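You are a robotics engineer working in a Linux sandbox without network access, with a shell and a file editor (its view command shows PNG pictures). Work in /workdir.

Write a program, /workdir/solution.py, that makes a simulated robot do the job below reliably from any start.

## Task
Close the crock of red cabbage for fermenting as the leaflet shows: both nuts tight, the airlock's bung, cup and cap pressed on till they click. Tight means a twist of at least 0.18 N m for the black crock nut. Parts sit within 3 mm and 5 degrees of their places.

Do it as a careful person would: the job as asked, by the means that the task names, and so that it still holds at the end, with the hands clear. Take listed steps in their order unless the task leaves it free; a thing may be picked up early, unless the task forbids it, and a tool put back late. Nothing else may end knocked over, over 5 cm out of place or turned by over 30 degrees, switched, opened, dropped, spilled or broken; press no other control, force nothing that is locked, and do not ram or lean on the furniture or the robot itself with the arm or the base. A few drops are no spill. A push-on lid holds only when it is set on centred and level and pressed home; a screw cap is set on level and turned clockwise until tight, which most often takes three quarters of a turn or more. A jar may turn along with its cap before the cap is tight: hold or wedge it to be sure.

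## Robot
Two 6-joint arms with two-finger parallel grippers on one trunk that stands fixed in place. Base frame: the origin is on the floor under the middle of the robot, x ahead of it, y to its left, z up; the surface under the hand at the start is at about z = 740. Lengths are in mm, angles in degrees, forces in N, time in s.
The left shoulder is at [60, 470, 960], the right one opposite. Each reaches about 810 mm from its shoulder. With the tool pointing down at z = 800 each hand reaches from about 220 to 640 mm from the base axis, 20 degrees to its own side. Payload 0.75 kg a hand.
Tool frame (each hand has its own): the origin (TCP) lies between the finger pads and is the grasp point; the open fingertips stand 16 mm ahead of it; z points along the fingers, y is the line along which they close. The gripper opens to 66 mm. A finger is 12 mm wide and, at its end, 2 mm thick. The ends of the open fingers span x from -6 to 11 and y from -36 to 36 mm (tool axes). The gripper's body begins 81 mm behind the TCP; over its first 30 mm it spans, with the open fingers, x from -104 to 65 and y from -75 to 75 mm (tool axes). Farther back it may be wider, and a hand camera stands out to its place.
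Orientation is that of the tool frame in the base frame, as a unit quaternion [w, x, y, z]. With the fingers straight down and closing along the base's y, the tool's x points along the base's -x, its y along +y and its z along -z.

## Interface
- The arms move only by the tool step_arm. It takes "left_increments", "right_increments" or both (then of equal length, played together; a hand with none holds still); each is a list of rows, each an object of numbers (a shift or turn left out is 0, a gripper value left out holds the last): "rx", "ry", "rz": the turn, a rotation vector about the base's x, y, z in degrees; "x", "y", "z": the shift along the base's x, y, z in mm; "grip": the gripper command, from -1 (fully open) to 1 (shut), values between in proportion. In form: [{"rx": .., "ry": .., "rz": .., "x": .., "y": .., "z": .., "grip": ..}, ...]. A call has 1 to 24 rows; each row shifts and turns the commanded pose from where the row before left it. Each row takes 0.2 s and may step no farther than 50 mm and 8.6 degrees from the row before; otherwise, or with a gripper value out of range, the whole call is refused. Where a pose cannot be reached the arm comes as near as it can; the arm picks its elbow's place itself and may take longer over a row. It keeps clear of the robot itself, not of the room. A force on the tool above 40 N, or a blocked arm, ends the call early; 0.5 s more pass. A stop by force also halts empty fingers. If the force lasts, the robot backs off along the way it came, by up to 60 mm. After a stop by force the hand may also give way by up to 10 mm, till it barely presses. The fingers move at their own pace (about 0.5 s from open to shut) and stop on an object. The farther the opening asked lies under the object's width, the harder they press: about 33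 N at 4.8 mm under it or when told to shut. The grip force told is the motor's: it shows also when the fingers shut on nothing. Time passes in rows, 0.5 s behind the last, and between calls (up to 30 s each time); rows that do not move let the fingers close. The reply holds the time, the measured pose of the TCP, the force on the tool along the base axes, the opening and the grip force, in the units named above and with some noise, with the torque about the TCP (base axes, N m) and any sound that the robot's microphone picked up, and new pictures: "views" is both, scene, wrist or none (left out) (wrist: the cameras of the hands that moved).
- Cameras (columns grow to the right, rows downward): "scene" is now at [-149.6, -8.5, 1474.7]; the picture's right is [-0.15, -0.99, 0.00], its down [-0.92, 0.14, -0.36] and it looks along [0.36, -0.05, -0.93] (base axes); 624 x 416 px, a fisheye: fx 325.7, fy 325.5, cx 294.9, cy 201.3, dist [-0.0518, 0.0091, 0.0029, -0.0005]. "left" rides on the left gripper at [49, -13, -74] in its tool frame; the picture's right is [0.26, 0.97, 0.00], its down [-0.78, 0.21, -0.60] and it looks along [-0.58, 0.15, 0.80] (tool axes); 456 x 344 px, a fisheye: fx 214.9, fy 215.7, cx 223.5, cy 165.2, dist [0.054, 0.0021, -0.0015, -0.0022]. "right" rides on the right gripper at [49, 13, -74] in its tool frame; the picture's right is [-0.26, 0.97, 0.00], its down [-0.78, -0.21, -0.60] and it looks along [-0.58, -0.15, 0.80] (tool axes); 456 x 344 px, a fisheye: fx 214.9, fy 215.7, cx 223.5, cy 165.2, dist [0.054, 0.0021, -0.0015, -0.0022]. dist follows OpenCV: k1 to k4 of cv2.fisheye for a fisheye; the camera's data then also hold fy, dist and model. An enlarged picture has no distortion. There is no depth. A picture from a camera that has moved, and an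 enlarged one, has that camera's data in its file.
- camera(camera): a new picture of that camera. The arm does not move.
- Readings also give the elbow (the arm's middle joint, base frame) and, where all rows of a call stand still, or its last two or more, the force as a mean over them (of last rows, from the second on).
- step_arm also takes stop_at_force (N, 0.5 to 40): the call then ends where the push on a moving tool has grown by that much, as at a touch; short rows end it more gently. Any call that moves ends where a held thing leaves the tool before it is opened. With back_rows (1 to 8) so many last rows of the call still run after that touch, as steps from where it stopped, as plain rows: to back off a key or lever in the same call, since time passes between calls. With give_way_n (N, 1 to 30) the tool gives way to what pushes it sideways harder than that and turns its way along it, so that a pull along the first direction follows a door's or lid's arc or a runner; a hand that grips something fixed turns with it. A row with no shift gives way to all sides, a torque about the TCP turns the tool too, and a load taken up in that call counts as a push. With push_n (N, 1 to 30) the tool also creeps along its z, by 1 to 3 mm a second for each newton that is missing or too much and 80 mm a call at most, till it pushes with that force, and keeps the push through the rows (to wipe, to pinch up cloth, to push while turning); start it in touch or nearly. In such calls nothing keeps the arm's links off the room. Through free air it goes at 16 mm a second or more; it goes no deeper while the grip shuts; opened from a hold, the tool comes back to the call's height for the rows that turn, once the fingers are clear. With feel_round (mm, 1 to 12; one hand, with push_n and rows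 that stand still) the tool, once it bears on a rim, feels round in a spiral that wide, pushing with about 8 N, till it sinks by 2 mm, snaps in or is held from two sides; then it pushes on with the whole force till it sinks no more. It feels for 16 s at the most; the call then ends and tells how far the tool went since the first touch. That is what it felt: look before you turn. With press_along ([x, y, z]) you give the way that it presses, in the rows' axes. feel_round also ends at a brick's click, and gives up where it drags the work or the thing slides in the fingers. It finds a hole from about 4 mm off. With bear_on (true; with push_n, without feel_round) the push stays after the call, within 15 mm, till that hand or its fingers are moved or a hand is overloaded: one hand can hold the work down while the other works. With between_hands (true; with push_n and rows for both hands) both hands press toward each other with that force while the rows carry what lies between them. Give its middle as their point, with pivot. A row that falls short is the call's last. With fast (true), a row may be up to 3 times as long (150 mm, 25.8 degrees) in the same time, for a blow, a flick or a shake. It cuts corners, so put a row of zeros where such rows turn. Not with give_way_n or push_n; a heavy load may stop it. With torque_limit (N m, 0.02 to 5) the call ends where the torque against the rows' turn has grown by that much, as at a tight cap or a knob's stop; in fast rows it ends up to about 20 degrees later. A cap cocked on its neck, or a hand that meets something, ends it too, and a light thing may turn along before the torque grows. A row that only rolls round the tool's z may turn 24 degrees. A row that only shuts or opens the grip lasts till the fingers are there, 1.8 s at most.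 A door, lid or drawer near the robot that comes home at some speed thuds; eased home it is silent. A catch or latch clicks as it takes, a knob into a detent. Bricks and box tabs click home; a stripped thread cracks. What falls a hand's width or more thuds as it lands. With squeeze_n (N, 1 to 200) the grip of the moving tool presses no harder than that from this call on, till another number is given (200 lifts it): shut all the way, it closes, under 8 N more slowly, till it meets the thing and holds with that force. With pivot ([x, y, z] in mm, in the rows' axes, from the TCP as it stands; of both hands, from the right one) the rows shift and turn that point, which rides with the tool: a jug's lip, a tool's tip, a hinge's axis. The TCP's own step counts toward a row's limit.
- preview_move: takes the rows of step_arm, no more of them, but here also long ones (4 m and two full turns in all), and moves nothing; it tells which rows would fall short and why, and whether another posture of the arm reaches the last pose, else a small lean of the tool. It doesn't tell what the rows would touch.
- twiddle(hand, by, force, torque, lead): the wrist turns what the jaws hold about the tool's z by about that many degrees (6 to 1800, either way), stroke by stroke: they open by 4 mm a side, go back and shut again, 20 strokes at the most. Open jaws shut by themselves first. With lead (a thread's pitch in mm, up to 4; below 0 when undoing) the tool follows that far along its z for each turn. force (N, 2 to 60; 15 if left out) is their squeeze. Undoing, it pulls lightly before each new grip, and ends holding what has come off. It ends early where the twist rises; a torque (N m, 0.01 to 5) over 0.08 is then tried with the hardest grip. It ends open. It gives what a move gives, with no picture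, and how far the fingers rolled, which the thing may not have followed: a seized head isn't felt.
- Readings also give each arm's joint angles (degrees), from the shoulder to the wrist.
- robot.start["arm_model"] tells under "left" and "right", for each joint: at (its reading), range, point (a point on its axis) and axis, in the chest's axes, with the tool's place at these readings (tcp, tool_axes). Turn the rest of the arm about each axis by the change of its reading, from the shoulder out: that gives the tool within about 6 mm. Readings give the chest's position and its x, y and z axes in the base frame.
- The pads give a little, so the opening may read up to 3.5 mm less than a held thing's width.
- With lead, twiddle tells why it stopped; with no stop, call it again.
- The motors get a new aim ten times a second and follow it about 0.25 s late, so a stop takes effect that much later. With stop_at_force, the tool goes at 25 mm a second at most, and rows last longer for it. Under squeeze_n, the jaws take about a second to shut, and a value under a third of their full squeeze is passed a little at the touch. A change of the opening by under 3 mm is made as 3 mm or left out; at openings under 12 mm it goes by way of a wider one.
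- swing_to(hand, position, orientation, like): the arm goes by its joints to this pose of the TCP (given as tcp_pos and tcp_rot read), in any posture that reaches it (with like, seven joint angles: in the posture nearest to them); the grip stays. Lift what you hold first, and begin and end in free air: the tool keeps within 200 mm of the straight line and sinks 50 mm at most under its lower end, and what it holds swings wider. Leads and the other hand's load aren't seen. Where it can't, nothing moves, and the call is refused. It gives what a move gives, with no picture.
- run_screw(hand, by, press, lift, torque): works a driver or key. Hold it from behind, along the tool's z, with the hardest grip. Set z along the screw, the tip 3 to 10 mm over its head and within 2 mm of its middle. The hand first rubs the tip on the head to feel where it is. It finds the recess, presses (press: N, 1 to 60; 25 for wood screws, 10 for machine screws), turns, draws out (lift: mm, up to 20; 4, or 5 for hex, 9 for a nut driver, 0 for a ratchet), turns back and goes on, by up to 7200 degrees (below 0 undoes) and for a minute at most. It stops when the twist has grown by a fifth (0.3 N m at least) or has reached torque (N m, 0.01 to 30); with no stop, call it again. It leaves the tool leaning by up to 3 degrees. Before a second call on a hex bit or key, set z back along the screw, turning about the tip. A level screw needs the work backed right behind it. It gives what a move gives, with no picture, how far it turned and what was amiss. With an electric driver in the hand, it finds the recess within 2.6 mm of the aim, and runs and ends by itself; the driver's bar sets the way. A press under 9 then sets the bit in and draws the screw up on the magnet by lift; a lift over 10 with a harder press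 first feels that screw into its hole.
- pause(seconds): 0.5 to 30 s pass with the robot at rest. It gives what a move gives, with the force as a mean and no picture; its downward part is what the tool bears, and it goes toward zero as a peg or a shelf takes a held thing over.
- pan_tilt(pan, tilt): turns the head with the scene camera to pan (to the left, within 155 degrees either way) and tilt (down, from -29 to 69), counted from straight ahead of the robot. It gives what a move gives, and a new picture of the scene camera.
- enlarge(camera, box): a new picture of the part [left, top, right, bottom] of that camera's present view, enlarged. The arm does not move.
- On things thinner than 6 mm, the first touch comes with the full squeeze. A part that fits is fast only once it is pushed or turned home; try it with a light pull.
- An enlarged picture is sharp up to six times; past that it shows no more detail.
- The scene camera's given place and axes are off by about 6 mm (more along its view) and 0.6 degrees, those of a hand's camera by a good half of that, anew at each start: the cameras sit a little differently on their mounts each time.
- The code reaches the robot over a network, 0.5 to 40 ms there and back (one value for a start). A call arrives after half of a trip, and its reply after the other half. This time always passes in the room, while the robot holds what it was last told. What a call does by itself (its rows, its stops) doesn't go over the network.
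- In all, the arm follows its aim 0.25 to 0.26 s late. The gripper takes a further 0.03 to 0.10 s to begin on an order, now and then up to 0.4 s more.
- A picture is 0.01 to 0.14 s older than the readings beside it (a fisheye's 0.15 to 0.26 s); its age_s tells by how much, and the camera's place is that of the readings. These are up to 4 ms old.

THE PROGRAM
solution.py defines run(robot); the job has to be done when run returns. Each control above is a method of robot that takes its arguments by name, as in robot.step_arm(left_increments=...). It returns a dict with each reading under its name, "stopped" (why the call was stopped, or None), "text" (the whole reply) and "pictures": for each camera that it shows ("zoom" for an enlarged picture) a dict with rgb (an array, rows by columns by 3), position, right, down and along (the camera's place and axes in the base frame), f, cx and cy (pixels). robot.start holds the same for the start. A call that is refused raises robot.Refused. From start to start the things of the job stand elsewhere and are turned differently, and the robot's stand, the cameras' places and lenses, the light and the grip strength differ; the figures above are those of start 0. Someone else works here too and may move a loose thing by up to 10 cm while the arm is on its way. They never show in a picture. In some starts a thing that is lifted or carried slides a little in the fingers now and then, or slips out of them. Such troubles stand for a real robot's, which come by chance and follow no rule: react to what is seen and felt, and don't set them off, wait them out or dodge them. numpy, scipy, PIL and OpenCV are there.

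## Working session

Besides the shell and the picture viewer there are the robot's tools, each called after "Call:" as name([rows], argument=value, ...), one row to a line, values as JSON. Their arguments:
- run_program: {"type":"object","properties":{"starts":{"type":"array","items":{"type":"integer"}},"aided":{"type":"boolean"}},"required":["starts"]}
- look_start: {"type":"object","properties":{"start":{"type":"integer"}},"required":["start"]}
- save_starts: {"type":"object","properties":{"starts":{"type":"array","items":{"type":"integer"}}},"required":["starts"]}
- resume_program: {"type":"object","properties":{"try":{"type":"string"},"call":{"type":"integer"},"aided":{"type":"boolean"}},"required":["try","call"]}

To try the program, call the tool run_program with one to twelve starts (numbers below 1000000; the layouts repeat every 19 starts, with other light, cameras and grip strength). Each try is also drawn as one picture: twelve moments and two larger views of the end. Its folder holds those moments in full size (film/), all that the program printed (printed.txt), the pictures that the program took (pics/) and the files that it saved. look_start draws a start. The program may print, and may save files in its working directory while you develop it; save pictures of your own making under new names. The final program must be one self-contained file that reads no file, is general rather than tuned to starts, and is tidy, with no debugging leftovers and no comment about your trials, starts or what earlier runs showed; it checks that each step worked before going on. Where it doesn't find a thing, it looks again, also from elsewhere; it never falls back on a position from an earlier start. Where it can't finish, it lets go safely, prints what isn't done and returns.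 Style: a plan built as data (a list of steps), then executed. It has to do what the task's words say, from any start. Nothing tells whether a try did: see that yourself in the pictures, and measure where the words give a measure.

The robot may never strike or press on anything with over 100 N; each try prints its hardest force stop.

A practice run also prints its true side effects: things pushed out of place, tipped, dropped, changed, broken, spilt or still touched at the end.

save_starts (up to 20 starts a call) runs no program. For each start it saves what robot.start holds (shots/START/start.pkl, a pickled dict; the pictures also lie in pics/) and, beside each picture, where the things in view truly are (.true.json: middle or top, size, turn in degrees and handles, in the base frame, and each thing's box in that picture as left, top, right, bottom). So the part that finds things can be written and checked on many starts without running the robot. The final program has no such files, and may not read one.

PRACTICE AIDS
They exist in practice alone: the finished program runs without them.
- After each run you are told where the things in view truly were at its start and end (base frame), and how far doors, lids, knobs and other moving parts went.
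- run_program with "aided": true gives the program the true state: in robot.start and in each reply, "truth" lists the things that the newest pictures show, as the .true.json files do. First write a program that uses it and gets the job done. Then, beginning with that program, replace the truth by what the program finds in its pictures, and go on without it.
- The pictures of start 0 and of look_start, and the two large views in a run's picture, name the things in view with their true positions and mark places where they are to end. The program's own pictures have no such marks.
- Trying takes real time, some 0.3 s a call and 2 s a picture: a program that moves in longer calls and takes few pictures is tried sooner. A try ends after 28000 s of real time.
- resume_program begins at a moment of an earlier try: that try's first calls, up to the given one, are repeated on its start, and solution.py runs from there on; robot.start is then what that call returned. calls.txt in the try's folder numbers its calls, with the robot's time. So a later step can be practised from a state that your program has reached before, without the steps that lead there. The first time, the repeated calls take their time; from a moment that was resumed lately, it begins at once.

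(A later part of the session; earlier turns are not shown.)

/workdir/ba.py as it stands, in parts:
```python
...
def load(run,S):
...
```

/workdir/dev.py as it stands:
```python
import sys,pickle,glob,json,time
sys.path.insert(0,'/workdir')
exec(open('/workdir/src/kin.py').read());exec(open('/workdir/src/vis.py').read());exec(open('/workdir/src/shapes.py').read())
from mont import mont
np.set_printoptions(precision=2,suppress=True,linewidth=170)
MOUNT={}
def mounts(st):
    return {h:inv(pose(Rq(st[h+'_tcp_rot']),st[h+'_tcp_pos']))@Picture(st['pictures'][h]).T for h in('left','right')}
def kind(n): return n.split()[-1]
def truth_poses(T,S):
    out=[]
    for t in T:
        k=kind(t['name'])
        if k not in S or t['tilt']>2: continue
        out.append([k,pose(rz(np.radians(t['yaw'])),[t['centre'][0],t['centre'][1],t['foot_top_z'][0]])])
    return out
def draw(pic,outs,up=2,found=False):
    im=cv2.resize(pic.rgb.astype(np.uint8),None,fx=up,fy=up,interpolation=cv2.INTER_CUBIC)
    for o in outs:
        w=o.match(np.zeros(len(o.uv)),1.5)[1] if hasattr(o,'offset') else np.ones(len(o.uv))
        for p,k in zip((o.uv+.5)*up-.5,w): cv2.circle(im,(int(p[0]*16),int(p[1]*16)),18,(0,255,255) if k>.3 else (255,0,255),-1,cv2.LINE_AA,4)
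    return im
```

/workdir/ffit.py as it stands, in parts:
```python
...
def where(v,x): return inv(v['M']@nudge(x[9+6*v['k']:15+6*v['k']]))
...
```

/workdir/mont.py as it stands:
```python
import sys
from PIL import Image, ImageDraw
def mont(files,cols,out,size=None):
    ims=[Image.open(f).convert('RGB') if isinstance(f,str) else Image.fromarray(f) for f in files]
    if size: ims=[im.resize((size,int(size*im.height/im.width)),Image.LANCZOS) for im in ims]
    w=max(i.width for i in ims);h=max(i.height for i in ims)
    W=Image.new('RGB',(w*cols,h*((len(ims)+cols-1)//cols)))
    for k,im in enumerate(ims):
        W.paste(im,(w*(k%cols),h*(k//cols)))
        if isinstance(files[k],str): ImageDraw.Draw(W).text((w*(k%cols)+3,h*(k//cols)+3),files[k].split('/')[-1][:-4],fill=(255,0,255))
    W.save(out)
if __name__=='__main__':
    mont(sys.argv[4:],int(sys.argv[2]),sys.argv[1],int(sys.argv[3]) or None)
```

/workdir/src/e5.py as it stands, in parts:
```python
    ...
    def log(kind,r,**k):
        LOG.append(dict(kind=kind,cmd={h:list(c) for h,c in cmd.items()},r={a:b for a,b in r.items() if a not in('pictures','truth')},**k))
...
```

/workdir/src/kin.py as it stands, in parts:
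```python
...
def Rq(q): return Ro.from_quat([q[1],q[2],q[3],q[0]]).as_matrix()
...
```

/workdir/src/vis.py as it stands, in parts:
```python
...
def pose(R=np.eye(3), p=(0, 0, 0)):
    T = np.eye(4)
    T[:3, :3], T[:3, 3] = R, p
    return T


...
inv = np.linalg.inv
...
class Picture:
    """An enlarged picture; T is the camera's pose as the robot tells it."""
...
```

View /workdir/tmp/a.png

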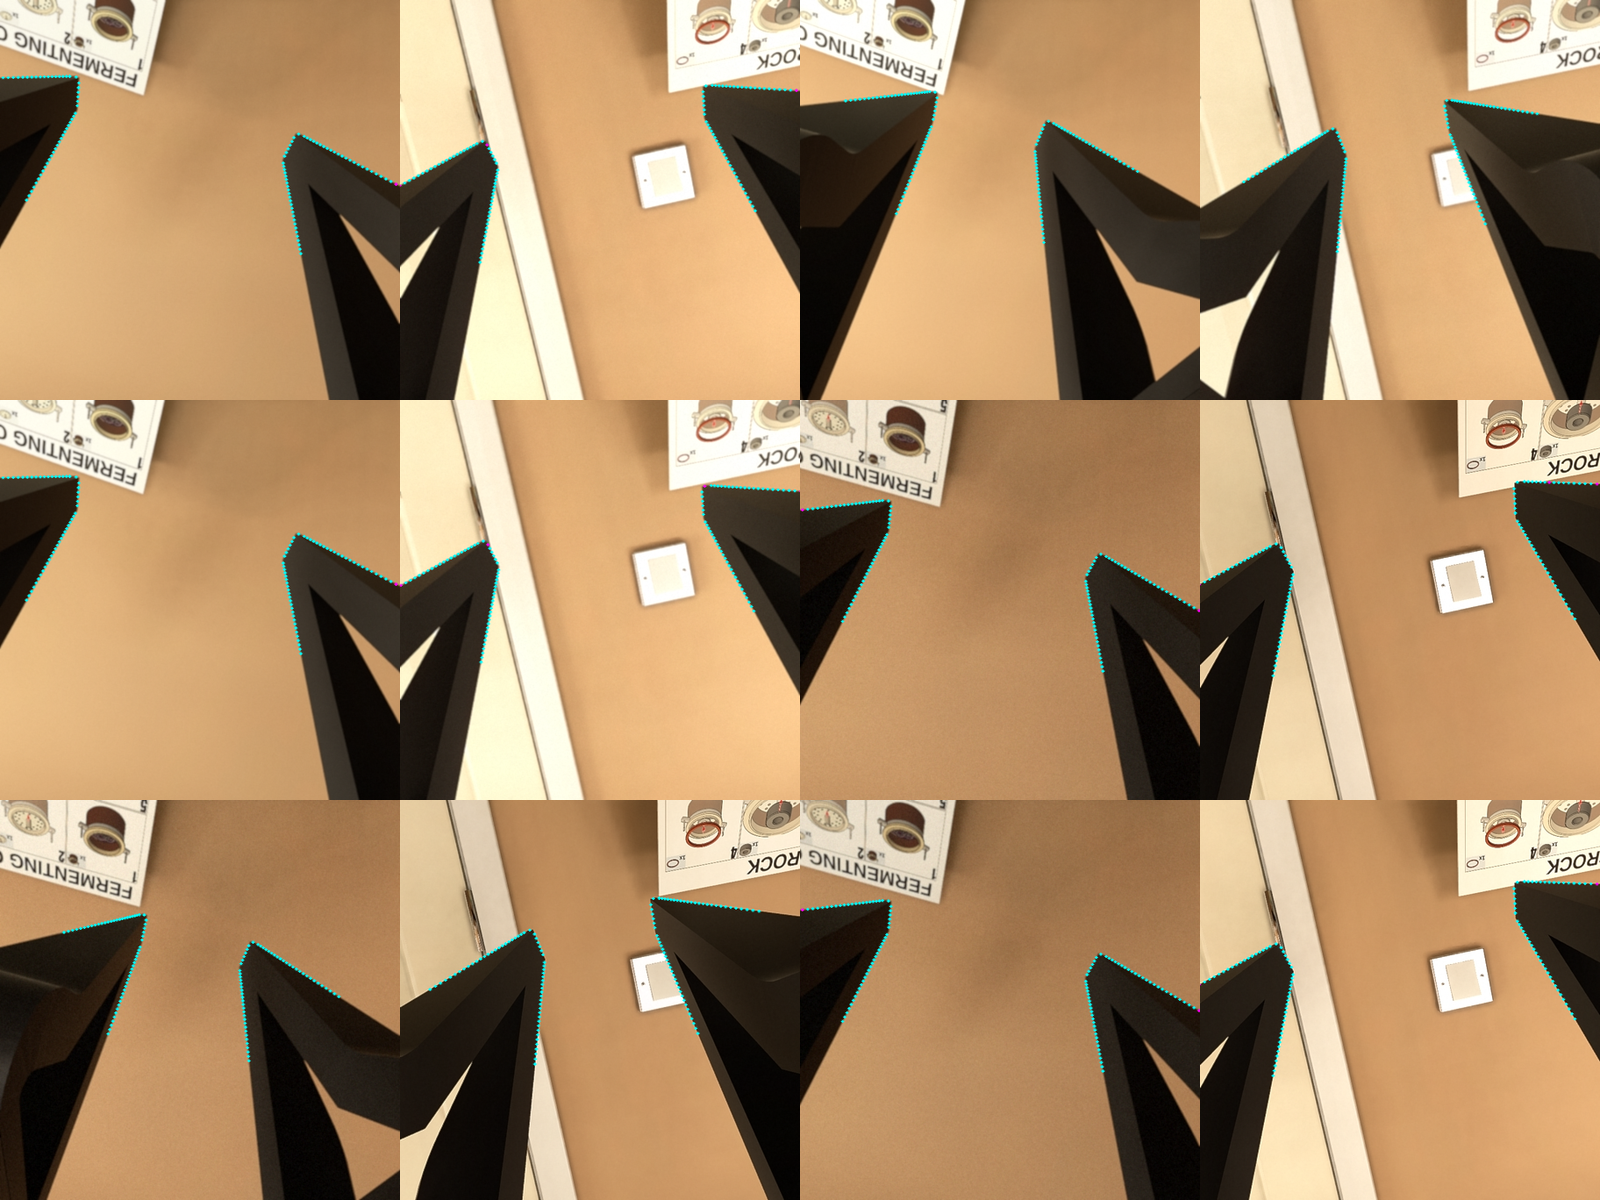

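```bash
cd /workdir && cat > t10.py <<'EOF'
from dev import *
for s in(0,7):
    for h in('left','right'): print(s,h,pickle.load(open(f'tmp/k{s}{h}.pkl','rb'))[6:12])
for h in('left','right'):
    A=np.array([mounts(pickle.load(open(f'shots/{s}/start.pkl','rb')))[h] for s in range(19)])
    print(h,A[:,:3,3].mean(0),A[:,:3,3].std(0),Ro.from_matrix(A[:,:3,:3]).mean().as_rotvec(degrees=True),Ro.from_matrix(A[:,:3,:3]).as_rotvec(degrees=True).std(0))
for s in(0,7):
  L=pickle.load(open(f'runs/005_start{s}/log.pkl','rb'))
  for h in('left','right'):
    A=np.array([inv(pose(Rq(a['r'][h+'_tcp_rot']),a['r'][h+'_tcp_pos']))@Picture(b['r']['pictures']['zoom']).T for a,b in zip(L,L[1:]) if b.get('cam')==h])
    print(h,A[:,:3,3].mean(0),A[:,:3,3].std(0),Ro.from_matrix(A[:,:3,:3]).mean().as_rotvec(degrees=True),Ro.from_matrix(A[:,:3,:3]).as_rotvec(degrees=True).std(0))
print({k:v for k,v in L[-2]['r']['pictures']['zoom'].items() if k!='rgb'},L[-2]['r'].keys())
g=pickle.load(open('tmp/gba.pkl','rb'));print(type(g));D=[a for a in g if isinstance(a,dict)] if not isinstance(g,dict) else g
print(str(D)[:1500])
EOF
python3 t10.py; cat gba.py | head -40
```

```text
0 left [ 1.83  4.5  -0.51 -0.34 -0.22 -0.24]
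0 right [-1.57  2.5  -0.38 -0.24  0.16  0.13]
7 left [ 0.22 -0.36 -3.32  0.05 -0.41 -0.29]
7 right [-2.06  1.15  7.55  0.07  0.22  0.16]
left [ 48.49 -12.95 -73.45] [0.17 0.27 0.17] [-31.15 -23.95  72.43] [0.06 0.07 0.06]
right [ 48.39  12.91 -73.11] [0.54 0.68 0.2 ] [-25.65 -33.37 100.81] [0.1  0.1  0.07]
left [ 48.83 -12.74 -73.52] [0.22 0.2  0.17] [-31.17 -24.03  72.44] [0.07 0.06 0.05]
right [ 48.9   13.55 -73.21] [0.4  0.24 0.25] [-25.64 -33.44 100.78] [0.06 0.06 0.04]
left [ 48.56 -12.9  -73.48] [0.19 0.24 0.15] [-31.17 -23.92  72.44] [0.06 0.06 0.05]
right [ 48.52  12.26 -73.12] [0.43 0.29 0.2 ] [-25.74 -33.33 100.81] [0.06 0.05 0.04]
{'position': array([197.3,  63.5, 952.7]), 'right': array([0.19, 0.97, 0.16]), 'down': array([ 0.33, -0.21,  0.92]), 'along': array([ 0.93, -0.12, -0.35]), 'f': 272.5, 'cx': 217.5, 'cy': 326.1, 'age_s': 0.188} dict_keys(['stopped', '1.27 times; it has an f, cx and cy of its own', 'truth', 'pictures'])
<class 'tuple'>
[{'rim_r': np.float64(78.14499358628697), 'lip_ro': np.float64(64.59673637999107), 'crock_ri': np.float64(61.05162441462165), 'rim_z0': np.float64(92.54802207259296), 'rim_z1': np.float64(100.7116168460776), 'lip_z': np.float64(106.71945786205778), 'stud_x': np.float64(95.29241300830493), 'stud_r': np.float64(2.994388959541996), 'rim_c': np.float64(0.2280220564041389), 'glaze_z': np.float64(89.95546539851888), 'br_x': np.float64(105.92409162385151), 'br_w': np.float64(8.540390598467104), 'br_z0': np.float64(76.81601506348427), 'br_z1': np.float64(87.55288543140125), 'stud_z': np.float64(132.7067309447659), 'stem_r': np.float64(8.896791959779865), 'disc_z': np.float64(5.073429451413117), 'w_ri': np.float64(10.683229366429455), 'w_c': np.float64(1.8225857420206113), 'g_ri': np.float64(66.98003872696195), 'g_h': np.float64(8.603436813569619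), 'g_c': np.float64(0.49925396134705163), 'g_r': np.float64(76.91724189478406), 'lid_h': np.float64(10.991781548504163), 'boss_r': np.float64(22.857307770425432), 'boss_ri': np.float64(12.162895935668253), 'ear_w': np.float64(13.938525086395277), 'ear_hole': np.float64(3.8793842650615464), 'lid_c': np.float64(1.4505662264453911), 'boss_c': np.float64(0.7537989322483528), 'ear_x': np.float64(110.01663918576166), 'ear_h': np.float64(9.997464460459476), 'nut_r': np.float64(14.6856690757523), 'nut_z': np.float64(5.920180117752361), 'nut_r2': np.float64(8.730923852216309), 'nut_ri': np.float64(2.9142129785633952), 'bung_r': np.float64(10.384514672
from kfit import *
import os
def chain(h,q):
    R=rz(q[0]);o=[SHOULDER[h]]*2;ax=[R[:,2],R[:,1]]
    R=R@ry(q[1]);p=SHOULDER[h]+R@[59.55,0,300];o.append(p);ax.append(R[:,1])
    R=R@ry(q[2]-np.pi/2);p=p+R[:,0]*300;o+=[p]*3;ax.append(R[:,0])
    R=R@rx(q[3]);ax.append(R[:,1]);R=R@ry(q[4]);ax.append(R[:,0]);R=R@rx(q[5])
    return np.array(o),np.array(ax),R
def camT(v,P):
    if v['cam']=='scene': return v['pic'].T@nudge(P['scene'])@nudge(v['slack'])
    x=P[v['cam']];p,R=fk(v['cam'],v['qq']+np.radians(x[:6]+x[12:18]*v['g']))
    return pose(R,p)@v['mount']@nudge(x[6:12])@nudge(v['slack'])
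def setup():
    S=make_shapes({});ST={}
    for s in (0,7):
        V,things=load(f'runs/005_start{s}',S);V+=load(f'runs/006_start{s}',S)[0]
        P={'scene':np.zeros(6)}
        for h in('left','right'): P[h]=pickle.load(open(f'tmp/k{s}{h}.pkl','rb'))[:18]
        for v in V:
            v['slack']=np.zeros(6)
            if v['cam']!='scene': v['qq']=qof(v);v['g']=grav(v['cam'],v['qq'])
        T=pickle.load(open(f'tmp/cal{s}.pkl','rb'))[0][0];P['scene']=err(V[0]['pic'].T,T)
        ST[s]=dict(V=V,things=things,P=P,T0=[T.copy() for k,T in things])
    return ST
def iterate(ST,D,reach,slack,dims=True):
    S=make_shapes(D);names=list(D);idx={};n=len(names)
    SD={}
    for k in names:
        S2=make_shapes({**D,k:D[k]+.02})
        for o in S:
            if any(a.v.shape!=b.v.shape or not np.allclose(a.v,b.v,atol=1e-9) or not np.allclose(getattr(a,'at',0),getattr(b,'at',0),atol=1e-9) for a,b in zip(S[o],S2[o])): SD.setdefault(o,[]).append((k,S2[o]))
    for s,st in ST.items():
        for k,x in st['P'].items(): idx[s,k]=np.arange(n,n+len(x));n+=len(x)
        for i in range(len(st['things'])): idx[s,i]=np.arange(n,n+6);n+=6
        for j in range(len(st['V'])): idx[s,'v',j]=np.arange(n,n+6);n+=6
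    H=np.zeros((n,n));b=np.zeros(n)
    def prior(ix,val,sd): H[ix,ix]+=1/np.array(sd,float)**2;b[ix]-=val/np.array(sd,float)**2
    prior(np.arange(len(names)),0,[.5 if dims else 1e-3]*len(names));stat={}
    for s,st in ST.items():
        P=st['P'];prior(idx[s,'scene'],P['scene'],[5,5,8,.6,.6,.6])
```

```bash
cd /workdir && mkdir -p old parts && mv t[0-9]*.py ba.py gba.py kfit.py ffit.py old/ && cp dev.py old/ && cat > parts/a_geom.py <<'EOF'
"""Closes the crock of red cabbage as its leaflet shows.

Known shapes are fitted to the edges in the pictures. One Kalman filter holds where the things are and how far
the arms and cameras truly lie from their readings. Lengths are in mm, angles in degrees, forces in N.
"""
from collections import namedtuple
from itertools import product

import cv2
import numpy as np
from numpy.linalg import inv, norm
from scipy.spatial import ConvexHull
from scipy.spatial.transform import Rotation

TABLE = 740.0
SIDES = {'left': 1, 'right': -1}


class Trouble(Exception):
    """A step went wrong in a way that another try may mend."""


# ---------------------------------------------------------------- Poses (4 x 4 matrices)

def unit(v):
    return v / np.maximum(norm(v, axis=-1, keepdims=True), 1e-12)


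def pose(R=np.eye(3), p=(0, 0, 0)):
    T = np.eye(4)
    T[:3, :3], T[:3, 3] = R, p
    return T


def shift(x=0., y=0., z=0.):
    return pose(p=(x, y, z))


def turn(axis, angle):
    c, s = np.cos(np.radians(angle)), np.sin(np.radians(angle))
    i, j = {'x': (1, 2), 'y': (2, 0), 'z': (0, 1)}[axis]
    T = np.eye(4)
    T[i, i], T[i, j], T[j, i], T[j, j] = c, -s, s, c
    return T


def carry(T, X):
    return np.asarray(X, float) @ T[:3, :3].T + T[:3, 3]


def nudge(d):
    """The motion with shift d[:3] and rotation vector d[3:]."""
    return pose(cv2.Rodrigues(np.radians(d[3:6]))[0], d[:3])


def difference(A, B):
    """Shift and rotation vector from A to B, in the base's axes."""
    return np.r_[B[:3, 3] - A[:3, 3], Rotation.from_matrix(B[:3, :3] @ A[:3, :3].T).as_rotvec(degrees=True)]


def between(A, B, share):
    d = difference(A, B) * share
    return pose(nudge(d)[:3, :3] @ A[:3, :3], A[:3, 3] + d[:3])


def passed_on(T):
    """Maps a nudge of a frame to the nudge of another frame that rides on it at T."""
    back = T[:3, :3].T
    return np.block([[back, back @ np.radians(np.cross(np.eye(3), T[:3, 3]).T)], [np.zeros((3, 3)), back]])


def angle(a, b):
    return np.degrees(np.arccos(np.clip(unit(np.asarray(a, float)) @ unit(np.asarray(b, float)), -1, 1)))


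def heading(v):
    return np.degrees(np.arctan2(v[1], v[0]))


def pointing(azimuth, lean):
    """The tool pointing down, then leant so that its fingers point toward the azimuth."""
    return turn('z', azimuth) @ turn('y', 180 - lean)


# ---------------------------------------------------------------- The arm's six joints

LINKS = (('z', (0, 0, 0), 0), ('y', (0, 0, 0), 0), ('y', (59.55, 0, 300), -90),
         ('x', (300, 0, 0), 0), ('y', (0, 0, 0), 0), ('x', (0, 0, 0), 0))
FLANGE = shift(x=200) @ turn('y', 90)
MASSES = ((1, 0.79, (42, 0, 210)), (2, 0.32, (105, 0, 0)), (3, 0.41, (-50, 0, 0)), (4, 0.12, (47, 0, 0)),
          (5, 0.68, (108, 0, 22)))


def shoulder(side):
    return np.array([60., 470 * SIDES[side], 960])


def links(side, q):
    frames = [shift(*shoulder(side))]
    for (axis, offset, zero), value in zip(LINKS, q):
        frames.append(frames[-1] @ shift(*offset) @ turn(axis, value + zero))
    return frames[1:]


def forward(side, q):
    return links(side, q)[-1] @ FLANGE


def rates(frames, point):
    """How a point of the hand shifts and turns for a degree of each joint (6 x 6, base axes)."""
    axes = np.array([T[:3, 'xyz'.index(link[0])] for T, link in zip(frames, LINKS)])
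    return np.c_[np.radians(np.cross(axes, point - np.array([T[:3, 3] for T in frames]))), axes].T


def weight_torques(frames, load):
    torques = np.zeros(6)
    for last, mass, centre in MASSES + ((5, load, (205, 0, 0)),):
        torques[:last + 1] -= 0.562 * mass * rates(frames, carry(frames[last], centre))[2, :last + 1]
    return torques


def joints(side, T):
    """The joint angles for one tool pose or many, elbow up; an elbow of 11.2 is stretched out."""
    R, upper, crook = T[..., :3, :3], np.hypot(59.55, 300), np.arctan2(59.55, 300)
    w = T[..., :3, 3] - 200 * R[..., 2] - shoulder(side)
    waist, far = np.arctan2(w[..., 1], w[..., 0]), np.clip(norm(w, axis=-1), 10, upper + 300 - 1e-6)
    rise = np.arcsin(w[..., 2] / norm(w, axis=-1)) + np.arccos((upper ** 2 + far ** 2 - 300 ** 2) / (2 * upper * far))
    lift = np.pi / 2 - crook - rise
    elbow = np.pi + crook - np.arccos((upper ** 2 + 300 ** 2 - far ** 2) / (600 * upper))
    forearm = Rotation.from_euler('ZY', np.stack([waist, lift + elbow - np.pi / 2], -1)).as_matrix()
    M = forearm.swapaxes(-1, -2) @ R @ FLANGE[:3, :3].T
    return np.degrees(np.stack([waist, lift, elbow, np.arctan2(M[..., 1, 0], -M[..., 2, 0]),
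                                np.arccos(np.clip(M[..., 0, 0], -1, 1)), np.arctan2(M[..., 0, 1], M[..., 0, 2])], -1))


LOWEST = np.array([-100, -70, 27, -125, 14, -160])
HIGHEST = np.array([100, 66, 160, 125, 118, 160])
EASY = np.array([20, 15, 25, 50, 20, 50])


def strain(q):
    """0 for an easy posture, growing toward the joints' limits, infinite past them."""
    room = np.minimum(q - LOWEST, HIGHEST - q) / EASY
    return np.where(room.min(-1) < 0, np.inf, (np.maximum(1 - room, 0) ** 2).sum(-1))


EOF
python3 - <<'EOF'
import pickle
g=pickle.load(open('/workdir/tmp/gba.pkl','rb'));D=[a for a in g if isinstance(a,dict)][0]
print({k:round(float(v),2) for k,v in D.items()})
EOF
cat > t1.py <<'EOF'
import pickle,numpy as np
from mont import mont
L=pickle.load(open('runs/006_start0/log.pkl','rb'))
Z=[l for l in L if l['kind']=='zoom'];print([(i,l['tag']) for i,l in enumerate(Z)])
EOF
python3 t1.py
```

```text
{'rim_r': 78.14, 'lip_ro': 64.6, 'crock_ri': 61.05, 'rim_z0': 92.55, 'rim_z1': 100.71, 'lip_z': 106.72, 'stud_x': 95.29, 'stud_r': 2.99, 'rim_c': 0.23, 'glaze_z': 89.96, 'br_x': 105.92, 'br_w': 8.54, 'br_z0': 76.82, 'br_z1': 87.55, 'stud_z': 132.71, 'stem_r': 8.9, 'disc_z': 5.07, 'w_ri': 10.68, 'w_c': 1.82, 'g_ri': 66.98, 'g_h': 8.6, 'g_c': 0.5, 'g_r': 76.92, 'lid_h': 10.99, 'boss_r': 22.86, 'boss_ri': 12.16, 'ear_w': 13.94, 'ear_hole': 3.88, 'lid_c': 1.45, 'boss_c': 0.75, 'ear_x': 110.02, 'ear_h': 10.0, 'nut_r': 14.69, 'nut_z': 5.92, 'nut_r2': 8.73, 'nut_ri': 2.91, 'bung_r': 10.38, 'bung_z': 13.08, 'bung_ri': 5.27, 'bung_c': 0.34, 'bung_c2': 0.41, 'cup_r': 18.93, 'fl_z0': 52.45, 'fl_z1': 54.35, 'cup_r2': 18.59, 'fl_c': 2.48, 'cap_c': 2.02, 'hold_ri': 5.82}
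[(0, 'red cabbage crock0'), (1, 'red cabbage crock0'), (2, 'cabbage press1'), (3, 'cabbage press1'), (4, 'cabbage press1'), (5, 'crock weight2'), (6, 'crock weight2'), (7, 'crock weight2'), (8, 'crock gasket3'), (9, 'crock gasket3'), (10, 'crock gasket3'), (11, 'black crock nut6'), (12, 'black crock nut6'), (13, 'black crock nut6'), (14, 'stud'), (15, 'stud'), (16, 'rim'), (17, 'rim'), (18, 'crock lid4'), (19, 'crock lid4'), (20, 'crock lid4'), (21, 'airlock float5'), (22, 'airlock float5'), (23, 'airlock float5'), (24, 'black crock nut7'), (25, 'black crock nut7'), (26, 'black crock nut7'), (27, 'airlock bung8'), (28, 'airlock bung8'), (29, 'airlock cup9'), (30, 'airlock cup9'), (31, 'airlock cup9'), (32, 'airlock cap10'), (33, 'airlock cap10'), (34, 'airlock cap10'), (35, 'stud'), (36, 'stud'), (37, 'ear'), (38, 'ear'), (39, 'ear'), (40, 'boss'), (41, 'boss'), (42, 'boss')]
```

View /workdir/tmp/c0.png

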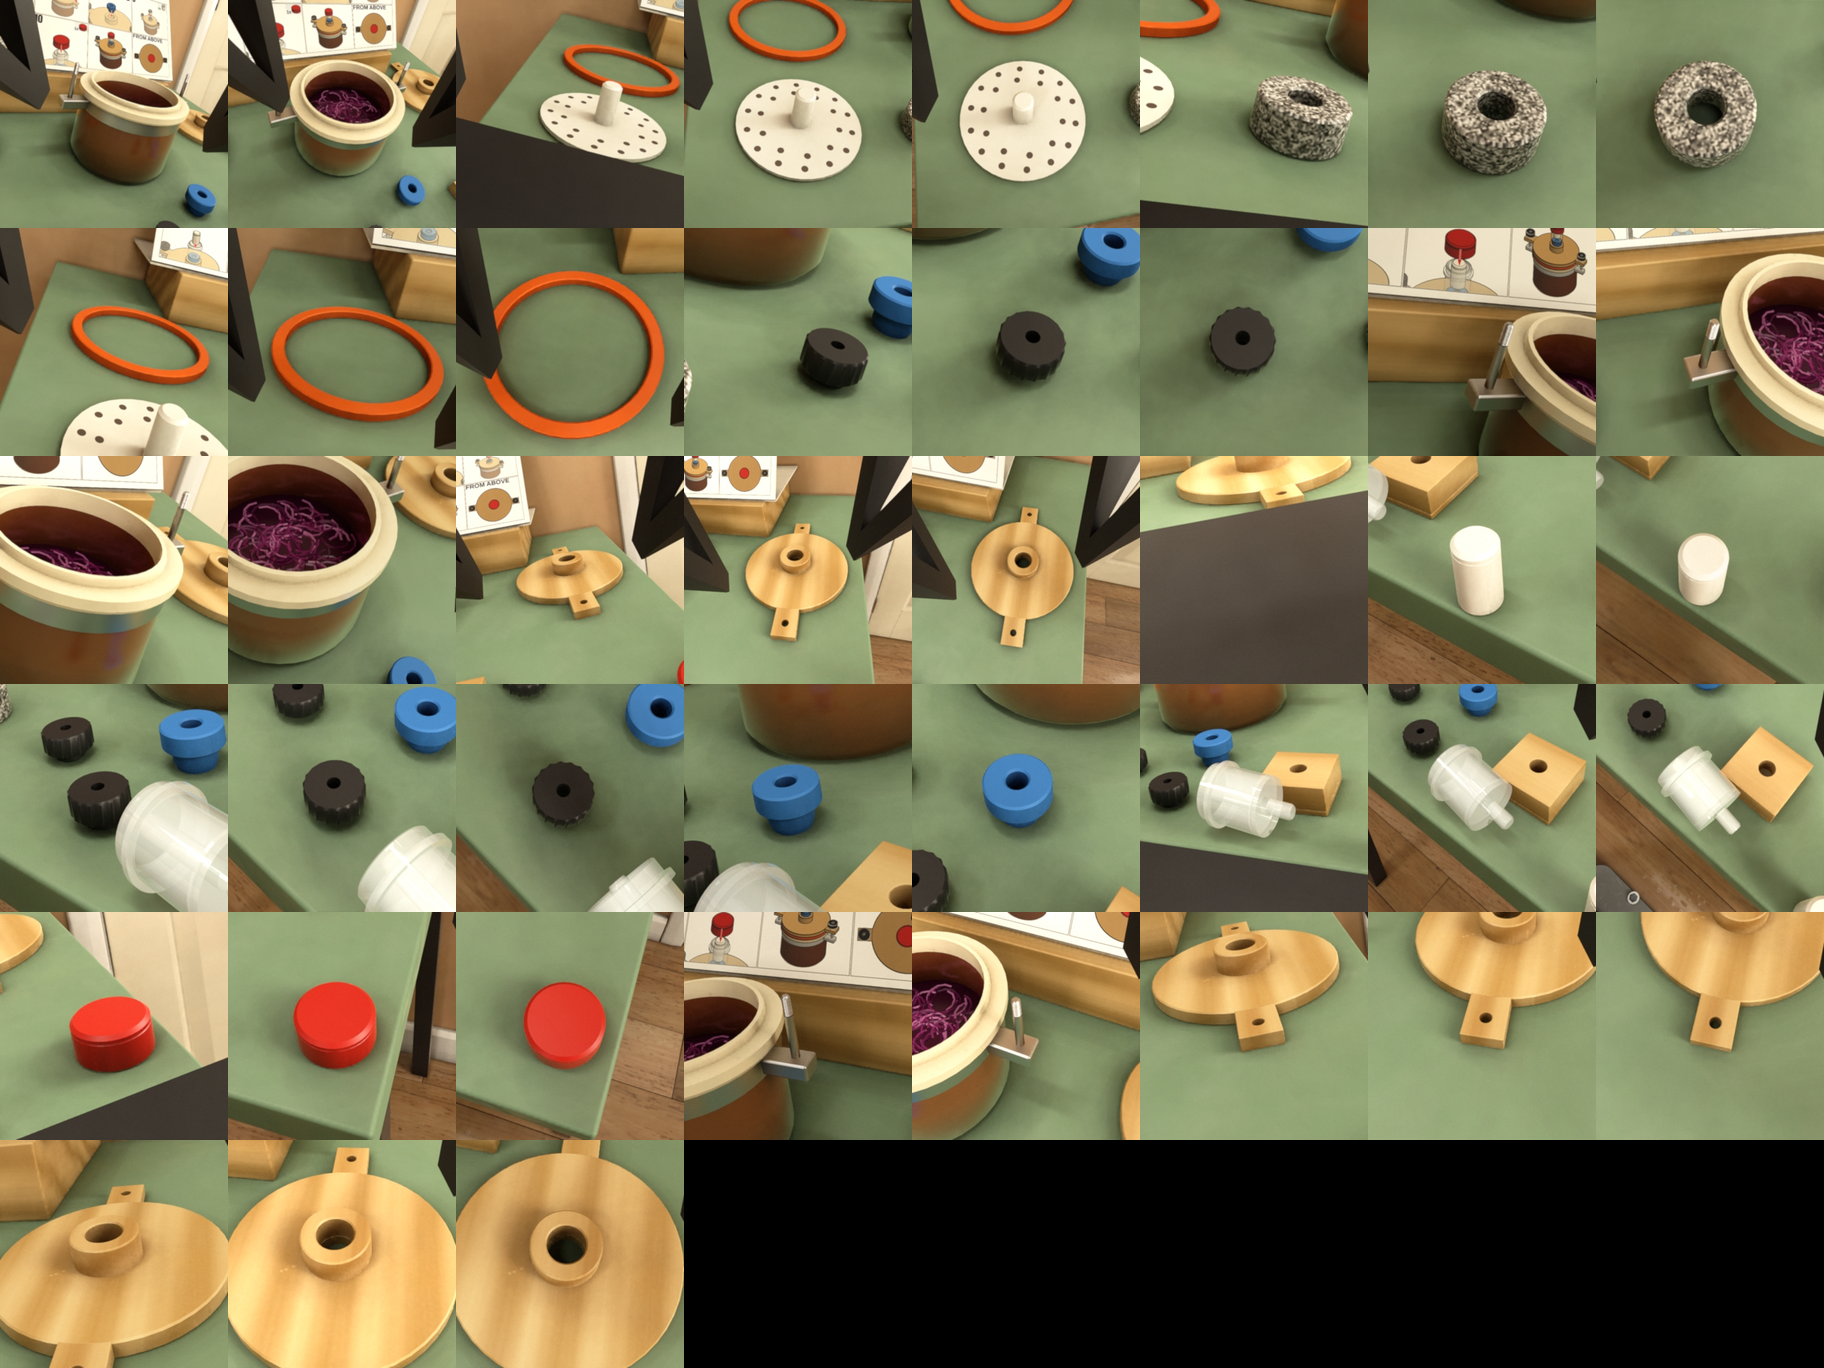

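```bash
cd /workdir && cat > src/e6.py <<'EOF'
import pickle
def run(robot):
    T={h:pose(Rotation.from_quat(np.roll(robot.start[h+'_tcp_rot'],-1)).as_matrix(),robot.start[h+'_tcp_pos']) for h in SIDES}
    rows={h+'_increments':[dict(zip(('x','y','z','rx','ry','rz'),map(float,difference(T[h],shift(270,490*s,1070)@pointing(0,10))/14)))]*14+[{'x':0}]*3 for h,s in SIDES.items()}
    L=[robot.start,robot.step_arm(**rows),robot.pan_tilt(pan=0,tilt=48)]
    for b in([135,41,455,361],[175,110,315,250],[275,110,415,250]): L.append(robot.enlarge(camera='scene',box=b))
    pickle.dump(L,open('log.pkl','wb'))
EOF
cat parts/a_geom.py src/e6.py > solution.py
```

```text
(no output)
```

Call:
run_program(starts=[21,22,23,24,27,28,29,32,33,34], aided=true)

```text
start 21: the program ran to its end; ended at 5 s after 5 calls; force stops 0; side effects: none; picture: runs/010_start21/film.png
truly, at the start (base frame, mm): red cabbage crock middle [581.0, 195.0, 806.0], turned -94.0 degrees; cabbage press middle [419.0, 440.0, 761.0], turned -87.0 degrees; crock weight middle [396.0, 302.0, 752.0], turned 23.0 degrees; crock gasket middle [607.0, 418.0, 744.0], turned -95.0 degrees; crock lid middle [613.0, -81.0, 754.0], turned 2.0 degrees; airlock float middle [363.0, -59.0, 759.0], turned 89.0 degrees; black crock nut middle [434.0, 134.0, 749.0], turned 21.0 degrees; black crock nut middle [362.0, 173.0, 749.0], turned 169.0 degrees; airlock bung middle [565.0, 43.0, 752.0], turned 179.0 degrees; airlock cup middle [431.0, -35.0, 760.0], turned 4.0 degrees; airlock cap middle [384.0, -130.0, 750.0], turned -118.0 degrees; airlock holder middle [410.0, 25.0, 750.0], turned -90.0 degrees
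truly, at the end (base frame, mm): red cabbage crock middle [581.0, 195.0, 806.0], turned -94.0 degrees; cabbage press middle [419.0, 440.0, 761.0], turned -87.0 degrees; crock weight middle [396.0, 302.0, 752.0], turned 23.0 degrees; crock gasket middle [607.0, 418.0, 744.0], turned -95.0 degrees; crock lid middle [613.0, -81.0, 754.0], turned 2.0 degrees; airlock float middle [363.0, -59.0, 759.0], turned 89.0 degrees; black crock nut middle [434.0, 134.0, 749.0], turned 21.0 degrees; black crock nut middle [362.0, 173.0, 749.0], turned 169.0 degrees; airlock bung middle [565.0, 43.0, 752.0], turned 179.0 degrees; airlock cup middle [431.0, -35.0, 760.0], turned 4.0 degrees; airlock cap middle [384.0, -130.0, 750.0], turned -118.0 degrees

start 22: the program ran to its end; ended at 5 s after 5 calls; force stops 0; side effects: none; picture: runs/010_start22/film.png
truly, at the start (base frame, mm): red cabbage crock middle [475.0, 70.0, 806.0], turned -90.0 degrees; cabbage press middle [298.0, 315.0, 761.0], turned -91.0 degrees; crock weight middle [321.0, 197.0, 752.0], turned -70.0 degrees; crock gasket middle [502.0, 302.0, 744.0], turned 51.0 degrees; crock lid middle [513.0, -156.0, 754.0], turned 2.0 degrees; airlock float middle [362.0, -68.0, 759.0], turned 119.0 degrees; black crock nut middle [286.0, 86.0, 749.0], turned -68.0 degrees; black crock nut middle [357.0, 27.0, 749.0], turned -15.0 degrees; airlock bung middle [345.0, 100.0, 752.0], turned -121.0 degrees; airlock cup middle [282.0, -150.0, 760.0], turned 141.0 degrees; airlock cap middle [316.0, -211.0, 750.0], turned -20.0 degrees; airlock holder middle [297.0, -58.0, 750.0], turned -82.0 degrees; fermenting crock leaflet middle [677.0, 80.0, 943.0], turned -90.0 degrees
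truly, at the end (base frame, mm): red cabbage crock middle [475.0, 70.0, 806.0], turned -90.0 degrees; cabbage press middle [298.0, 315.0, 761.0], turned -91.0 degrees; crock weight middle [321.0, 197.0, 752.0], turned -70.0 degrees; crock gasket middle [502.0, 302.0, 744.0], turned 51.0 degrees; crock lid middle [513.0, -156.0, 754.0], turned 2.0 degrees; airlock float middle [362.0, -68.0, 759.0], turned 119.0 degrees; black crock nut middle [286.0, 86.0, 749.0], turned -68.0 degrees; black crock nut middle [357.0, 27.0, 749.0], turned -15.0 degrees; airlock bung middle [345.0, 100.0, 752.0], turned -121.0 degrees; airlock cup middle [282.0, -150.0, 760.0], turned 141.0 degrees; airlock cap middle [316.0, -211.0, 750.0], turned -20.0 degrees

start 23: the program ran to its end; ended at 5 s after 5 calls; force stops 0; side effects: none; picture: runs/010_start23/film.png
truly, at the start (base frame, mm): red cabbage crock middle [564.0, 79.0, 806.0], turned -92.0 degrees; cabbage press middle [417.0, 331.0, 761.0], turned -94.0 degrees; crock weight middle [410.0, 224.0, 752.0], turned -84.0 degrees; crock gasket middle [573.0, 295.0, 744.0], turned -88.0 degrees; crock lid middle [593.0, -152.0, 754.0], turned -3.0 degrees; airlock float middle [357.0, -134.0, 759.0], turned 122.0 degrees; black crock nut middle [405.0, 4.0, 749.0], turned 174.0 degrees; black crock nut middle [431.0, 94.0, 749.0], turned -82.0 degrees; airlock bung middle [442.0, -217.0, 752.0], turned 79.0 degrees; airlock cup middle [415.0, -88.0, 776.0], turned -80.0 degrees; airlock cap middle [375.0, -213.0, 750.0], turned 30.0 degrees; airlock holder middle [415.0, -88.0, 750.0], turned -80.0 degrees; fermenting crock leaflet middle [779.0, 70.0, 943.0], turned -90.0 degrees
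truly, at the end (base frame, mm): red cabbage crock middle [564.0, 79.0, 806.0], turned -92.0 degrees; cabbage press middle [417.0, 331.0, 761.0], turned -94.0 degrees; crock weight middle [410.0, 224.0, 752.0], turned -84.0 degrees; crock gasket middle [573.0, 295.0, 744.0], turned -88.0 degrees; crock lid middle [593.0, -152.0, 754.0], turned -3.0 degrees; airlock float middle [357.0, -134.0, 759.0], turned 122.0 degrees; black crock nut middle [405.0, 4.0, 749.0], turned 174.0 degrees; black crock nut middle [431.0, 94.0, 749.0], turned -82.0 degrees; airlock bung middle [442.0, -217.0, 752.0], turned 79.0 degrees; airlock cup middle [415.0, -88.0, 776.0], turned -80.0 degrees; airlock cap middle [375.0, -213.0, 750.0], turned 30.0 degrees

start 24: the program ran to its end; ended at 5 s after 5 calls; force stops 0; side effects: none; picture: runs/010_start24/film.png
truly, at the start (base frame, mm): red cabbage crock middle [532.0, -47.0, 806.0], turned -88.0 degrees; cabbage press middle [392.0, 229.0, 761.0], turned 176.0 degrees; crock weight middle [369.0, 104.0, 752.0], turned -6.0 degrees; crock gasket middle [558.0, 202.0, 744.0], turned -90.0 degrees; crock lid middle [555.0, -276.0, 754.0], turned -3.0 degrees; airlock float middle [411.0, -259.0, 759.0], turned 10.0 degrees; black crock nut middle [383.0, -27.0, 749.0], turned -167.0 degrees; black crock nut middle [445.0, 127.0, 749.0], turned -118.0 degrees; airlock bung middle [322.0, 0.0, 752.0], turned 175.0 degrees; airlock cup middle [329.0, -192.0, 764.0], turned -120.0 degrees; airlock cap middle [345.0, -329.0, 750.0], turned -44.0 degrees; airlock holder middle [371.0, -180.0, 750.0], turned -74.0 degrees; fermenting crock leaflet middle [729.0, -30.0, 943.0], turned -90.0 degrees
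truly, at the end (base frame, mm): red cabbage crock middle [532.0, -47.0, 806.0], turned -88.0 degrees; cabbage press middle [392.0, 229.0, 761.0], turned 176.0 degrees; crock weight middle [369.0, 104.0, 752.0], turned -6.0 degrees; crock gasket middle [558.0, 202.0, 744.0], turned -90.0 degrees; crock lid middle [555.0, -276.0, 754.0], turned -3.0 degrees; airlock float middle [411.0, -259.0, 759.0], turned 10.0 degrees; black crock nut middle [383.0, -27.0, 749.0], turned -167.0 degrees; black crock nut middle [445.0, 127.0, 749.0], turned -118.0 degrees; airlock bung middle [322.0, 0.0, 752.0], turned 175.0 degrees; airlock cup middle [329.0, -192.0, 764.0], turned -120.0 degrees; airlock cap middle [345.0, -329.0, 750.0], turned -44.0 degrees

start 27: the program ran to its end; ended at 5 s after 5 calls; force stops 0; side effects: none; picture: runs/010_start27/film.png
truly, at the start (base frame, mm): red cabbage crock middle [516.0, 117.0, 806.0], turned -85.0 degrees; cabbage press middle [398.0, 383.0, 761.0], turned -98.0 degrees; crock weight middle [353.0, 236.0, 752.0], turned -16.0 degrees; crock gasket middle [558.0, 352.0, 744.0], turned -90.0 degrees; crock lid middle [550.0, -108.0, 754.0], turned -1.0 degrees; airlock float middle [307.0, 42.0, 759.0], turned 76.0 degrees; black crock nut middle [362.0, 55.0, 749.0], turned 83.0 degrees; black crock nut middle [360.0, 122.0, 749.0], turned 60.0 degrees; airlock bung middle [385.0, -117.0, 752.0], turned 15.0 degrees; airlock cup middle [315.0, -18.0, 764.0], turned -175.0 degrees; airlock cap middle [344.0, -193.0, 750.0], turned 78.0 degrees; airlock holder middle [360.0, -21.0, 750.0], turned -73.0 degrees; fermenting crock leaflet middle [732.0, 127.0, 943.0], turned -90.0 degrees
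truly, at the end (base frame, mm): red cabbage crock middle [516.0, 117.0, 806.0], turned -85.0 degrees; cabbage press middle [398.0, 383.0, 761.0], turned -98.0 degrees; crock weight middle [353.0, 236.0, 752.0], turned -16.0 degrees; crock gasket middle [558.0, 352.0, 744.0], turned -90.0 degrees; crock lid middle [550.0, -108.0, 754.0], turned -1.0 degrees; airlock float middle [307.0, 42.0, 759.0], turned 76.0 degrees; black crock nut middle [362.0, 55.0, 749.0], turned 83.0 degrees; black crock nut middle [360.0, 122.0, 749.0], turned 60.0 degrees; airlock bung middle [385.0, -117.0, 752.0], turned 15.0 degrees; airlock cup middle [315.0, -18.0, 764.0], turned -175.0 degrees; airlock cap middle [344.0, -193.0, 750.0], turned 78.0 degrees

start 28: the program ran to its end; ended at 5 s after 5 calls; force stops 0; side effects: none; picture: runs/010_start28/film.png
truly, at the start (base frame, mm): red cabbage crock middle [469.0, 182.0, 806.0], turned 82.0 degrees; cabbage press middle [326.0, 436.0, 761.0], turned 176.0 degrees; crock weight middle [301.0, 319.0, 752.0], turned 2.0 degrees; crock gasket middle [495.0, 413.0, 744.0], turned -93.0 degrees; crock lid middle [490.0, -68.0, 754.0], turned -5.0 degrees; airlock float middle [280.0, -91.0, 759.0], turned -55.0 degrees; black crock nut middle [276.0, 117.0, 749.0], turned -105.0 degrees; black crock nut middle [303.0, -38.0, 749.0], turned -93.0 degrees; airlock bung middle [337.0, 128.0, 752.0], turned -60.0 degrees; airlock cup middle [298.0, 217.0, 760.0], turned 120.0 degrees; airlock cap middle [318.0, -148.0, 750.0], turned 97.0 degrees; airlock holder middle [310.0, 25.0, 750.0], turned -90.0 degrees; fermenting crock leaflet middle [687.0, 177.0, 943.0], turned -92.0 degrees
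truly, at the end (base frame, mm): red cabbage crock middle [469.0, 182.0, 806.0], turned 82.0 degrees; cabbage press middle [326.0, 436.0, 761.0], turned 176.0 degrees; crock weight middle [301.0, 319.0, 752.0], turned 2.0 degrees; crock gasket middle [495.0, 413.0, 744.0], turned -93.0 degrees; crock lid middle [490.0, -68.0, 754.0], turned -5.0 degrees; airlock float middle [280.0, -91.0, 759.0], turned -55.0 degrees; black crock nut middle [276.0, 117.0, 749.0], turned -105.0 degrees; black crock nut middle [303.0, -38.0, 749.0], turned -93.0 degrees; airlock bung middle [337.0, 128.0, 752.0], turned -60.0 degrees; airlock cup middle [298.0, 217.0, 760.0], turned 120.0 degrees; airlock cap middle [318.0, -148.0, 750.0], turned 97.0 degrees

start 29: the program ran to its end; ended at 5 s after 5 calls; force stops 0; side effects: none; picture: runs/010_start29/film.png
truly, at the start (base frame, mm): red cabbage crock middle [525.0, 70.0, 806.0], turned -90.0 degrees; cabbage press middle [400.0, 327.0, 761.0], turned -90.0 degrees; crock weight middle [390.0, 135.0, 752.0], turned 18.0 degrees; crock gasket middle [558.0, 302.0, 744.0], turned -90.0 degrees; crock lid middle [539.0, -171.0, 754.0], turned -3.0 degrees; airlock float middle [339.0, 56.0, 759.0], turned -28.0 degrees; black crock nut middle [397.0, 218.0, 749.0], turned 72.0 degrees; black crock nut middle [324.0, 230.0, 749.0], turned 89.0 degrees; airlock bung middle [358.0, -10.0, 752.0], turned 147.0 degrees; airlock cup middle [301.0, -118.0, 761.0], turned -138.0 degrees; airlock cap middle [359.0, -227.0, 750.0], turned -139.0 degrees; airlock holder middle [349.0, -117.0, 750.0], turned -102.0 degrees; fermenting crock leaflet middle [730.0, 71.0, 943.0], turned -92.0 degrees
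truly, at the end (base frame, mm): red cabbage crock middle [525.0, 70.0, 806.0], turned -90.0 degrees; cabbage press middle [400.0, 327.0, 761.0], turned -90.0 degrees; crock weight middle [390.0, 135.0, 752.0], turned 18.0 degrees; crock gasket middle [558.0, 302.0, 744.0], turned -90.0 degrees; crock lid middle [539.0, -171.0, 754.0], turned -3.0 degrees; airlock float middle [339.0, 56.0, 759.0], turned -28.0 degrees; black crock nut middle [397.0, 218.0, 749.0], turned 72.0 degrees; black crock nut middle [324.0, 230.0, 749.0], turned 89.0 degrees; airlock bung middle [358.0, -10.0, 752.0], turned 147.0 degrees; airlock cup middle [301.0, -118.0, 761.0], turned -138.0 degrees; airlock cap middle [359.0, -227.0, 750.0], turned -139.0 degrees

start 32: the program ran to its end; ended at 5 s after 5 calls; force stops 0; side effects: none; picture: runs/010_start32/film.png
truly, at the start (base frame, mm): red cabbage crock middle [474.0, 141.0, 806.0], turned -93.0 degrees; cabbage press middle [344.0, 382.0, 761.0], turned -90.0 degrees; crock weight middle [335.0, 254.0, 752.0], turned -83.0 degrees; crock gasket middle [504.0, 355.0, 744.0], turned 94.0 degrees; crock lid middle [502.0, -134.0, 754.0], turned 0.0 degrees; airlock float middle [276.0, -72.0, 759.0], turned 37.0 degrees; black crock nut middle [338.0, 163.0, 749.0], turned -70.0 degrees; black crock nut middle [269.0, 257.0, 749.0], turned 63.0 degrees; airlock bung middle [348.0, 110.0, 752.0], turned -93.0 degrees; airlock cup middle [324.0, 11.0, 776.0], turned -91.0 degrees; airlock cap middle [316.0, -154.0, 750.0], turned -6.0 degrees; airlock holder middle [324.0, 11.0, 750.0], turned -91.0 degrees; fermenting crock leaflet middle [685.0, 123.0, 943.0], turned -92.0 degrees
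truly, at the end (base frame, mm): red cabbage crock middle [474.0, 141.0, 806.0], turned -93.0 degrees; cabbage press middle [344.0, 382.0, 761.0], turned -90.0 degrees; crock weight middle [335.0, 254.0, 752.0], turned -83.0 degrees; crock gasket middle [504.0, 355.0, 744.0], turned 94.0 degrees; crock lid middle [502.0, -134.0, 754.0], turned 0.0 degrees; airlock float middle [276.0, -72.0, 759.0], turned 37.0 degrees; black crock nut middle [338.0, 163.0, 749.0], turned -70.0 degrees; black crock nut middle [269.0, 257.0, 749.0], turned 63.0 degrees; airlock bung middle [348.0, 110.0, 752.0], turned -93.0 degrees; airlock cup middle [324.0, 11.0, 776.0], turned -91.0 degrees; airlock cap middle [316.0, -154.0, 750.0], turned -6.0 degrees

start 33: the program ran to its end; ended at 5 s after 5 calls; force stops 0; side effects: none; picture: runs/010_start33/film.png
truly, at the start (base frame, mm): red cabbage crock middle [480.0, 145.0, 806.0], turned -90.0 degrees; cabbage press middle [292.0, 427.0, 761.0], turned 167.0 degrees; crock weight middle [325.0, 307.0, 752.0], turned -170.0 degrees; crock gasket middle [483.0, 378.0, 744.0], turned -20.0 degrees; crock lid middle [500.0, -73.0, 754.0], turned 4.0 degrees; airlock float middle [275.0, -111.0, 759.0], turned 36.0 degrees; black crock nut middle [308.0, 153.0, 749.0], turned 103.0 degrees; black crock nut middle [349.0, 225.0, 749.0], turned 68.0 degrees; airlock bung middle [278.0, 77.0, 752.0], turned -99.0 degrees; airlock cup middle [284.0, -6.0, 775.0], turned -152.0 degrees; airlock cap middle [331.0, -108.0, 750.0], turned 175.0 degrees; airlock holder middle [316.0, 2.0, 750.0], turned -98.0 degrees; fermenting crock leaflet middle [679.0, 170.0, 943.0], turned -90.0 degrees
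truly, at the end (base frame, mm): red cabbage crock middle [480.0, 145.0, 806.0], turned -90.0 degrees; cabbage press middle [292.0, 427.0, 761.0], turned 167.0 degrees; crock weight middle [325.0, 307.0, 752.0], turned -170.0 degrees; crock gasket middle [483.0, 378.0, 744.0], turned -20.0 degrees; crock lid middle [500.0, -73.0, 754.0], turned 4.0 degrees; airlock float middle [275.0, -111.0, 759.0], turned 36.0 degrees; black crock nut middle [308.0, 153.0, 749.0], turned 103.0 degrees; black crock nut middle [349.0, 225.0, 749.0], turned 68.0 degrees; airlock bung middle [278.0, 77.0, 752.0], turned -99.0 degrees; airlock cup middle [284.0, -6.0, 775.0], turned -152.0 degrees; airlock cap middle [331.0, -108.0, 750.0], turned 175.0 degrees

start 34: the program ran to its end; ended at 5 s after 5 calls; force stops 0; side effects: none; picture: runs/010_start34/film.png
truly, at the start (base frame, mm): red cabbage crock middle [508.0, 39.0, 806.0], turned 103.0 degrees; cabbage press middle [372.0, 269.0, 761.0], turned -85.0 degrees; crock weight middle [356.0, 140.0, 752.0], turned 97.0 degrees; crock gasket middle [550.0, 256.0, 744.0], turned -92.0 degrees; crock lid middle [511.0, -208.0, 754.0], turned -1.0 degrees; airlock float middle [307.0, -63.0, 759.0], turned -28.0 degrees; black crock nut middle [370.0, 58.0, 749.0], turned 89.0 degrees; black crock nut middle [305.0, 45.0, 749.0], turned 86.0 degrees; airlock bung middle [371.0, -48.0, 752.0], turned 25.0 degrees; airlock cup middle [343.0, -166.0, 760.0], turned 45.0 degrees; airlock cap middle [348.0, -300.0, 750.0], turned -116.0 degrees; airlock holder middle [360.0, -122.0, 750.0], turned -89.0 degrees; fermenting crock leaflet middle [729.0, 20.0, 943.0], turned -90.0 degrees
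truly, at the end (base frame, mm): red cabbage crock middle [508.0, 39.0, 806.0], turned 103.0 degrees; cabbage press middle [372.0, 269.0, 761.0], turned -85.0 degrees; crock weight middle [356.0, 140.0, 752.0], turned 97.0 degrees; crock gasket middle [550.0, 256.0, 744.0], turned -92.0 degrees; crock lid middle [511.0, -208.0, 754.0], turned -1.0 degrees; airlock float middle [307.0, -63.0, 759.0], turned -28.0 degrees; black crock nut middle [370.0, 58.0, 749.0], turned 89.0 degrees; black crock nut middle [305.0, 45.0, 749.0], turned 86.0 degrees; airlock bung middle [371.0, -48.0, 752.0], turned 25.0 degrees; airlock cup middle [343.0, -166.0, 760.0], turned 45.0 degrees; airlock cap middle [348.0, -300.0, 750.0], turned -116.0 degrees
```

```bash
cd /workdir && cat > t1.py <<'EOF'
import pickle,glob,numpy as np
from mont import mont
ims=[]
for f in sorted(glob.glob('runs/010_*/log.pkl')):
    L=pickle.load(open(f,'rb'));ims.append(np.asarray(L[3]['pictures']['zoom']['rgb'])[90:470])
mont(ims,3,'tmp/a.png')
print({k:v for k,v in L[3]['pictures']['zoom'].items() if k!='rgb'},{k:v for k,v in L[2]['pictures']['scene'].items() if k!='rgb'})
EOF
python3 t1.py
```

```text
{'position': array([-1.2430e+02,  1.0000e-01,  1.5005e+03]), 'right': array([ 5.e-04, -1.e+00,  0.e+00]), 'down': array([-7.429e-01, -4.000e-04, -6.694e-01]), 'along': array([ 6.694e-01,  3.000e-04, -7.429e-01]), 'f': 511.4, 'cx': 311.6, 'cy': 312.6, 'age_s': 0.207} {'position': array([-1.2430e+02,  1.0000e-01,  1.5005e+03]), 'right': array([ 5.e-04, -1.e+00,  0.e+00]), 'down': array([-7.429e-01, -3.000e-04, -6.694e-01]), 'along': array([ 6.694e-01,  3.000e-04, -7.429e-01]), 'f': 325.7, 'cx': 294.9, 'cy': 201.3, 'fy': 325.5, 'dist': array([-0.0518,  0.0091,  0.0029, -0.0005]), 'model': 'fisheye', 'age_s':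 0.211}
```

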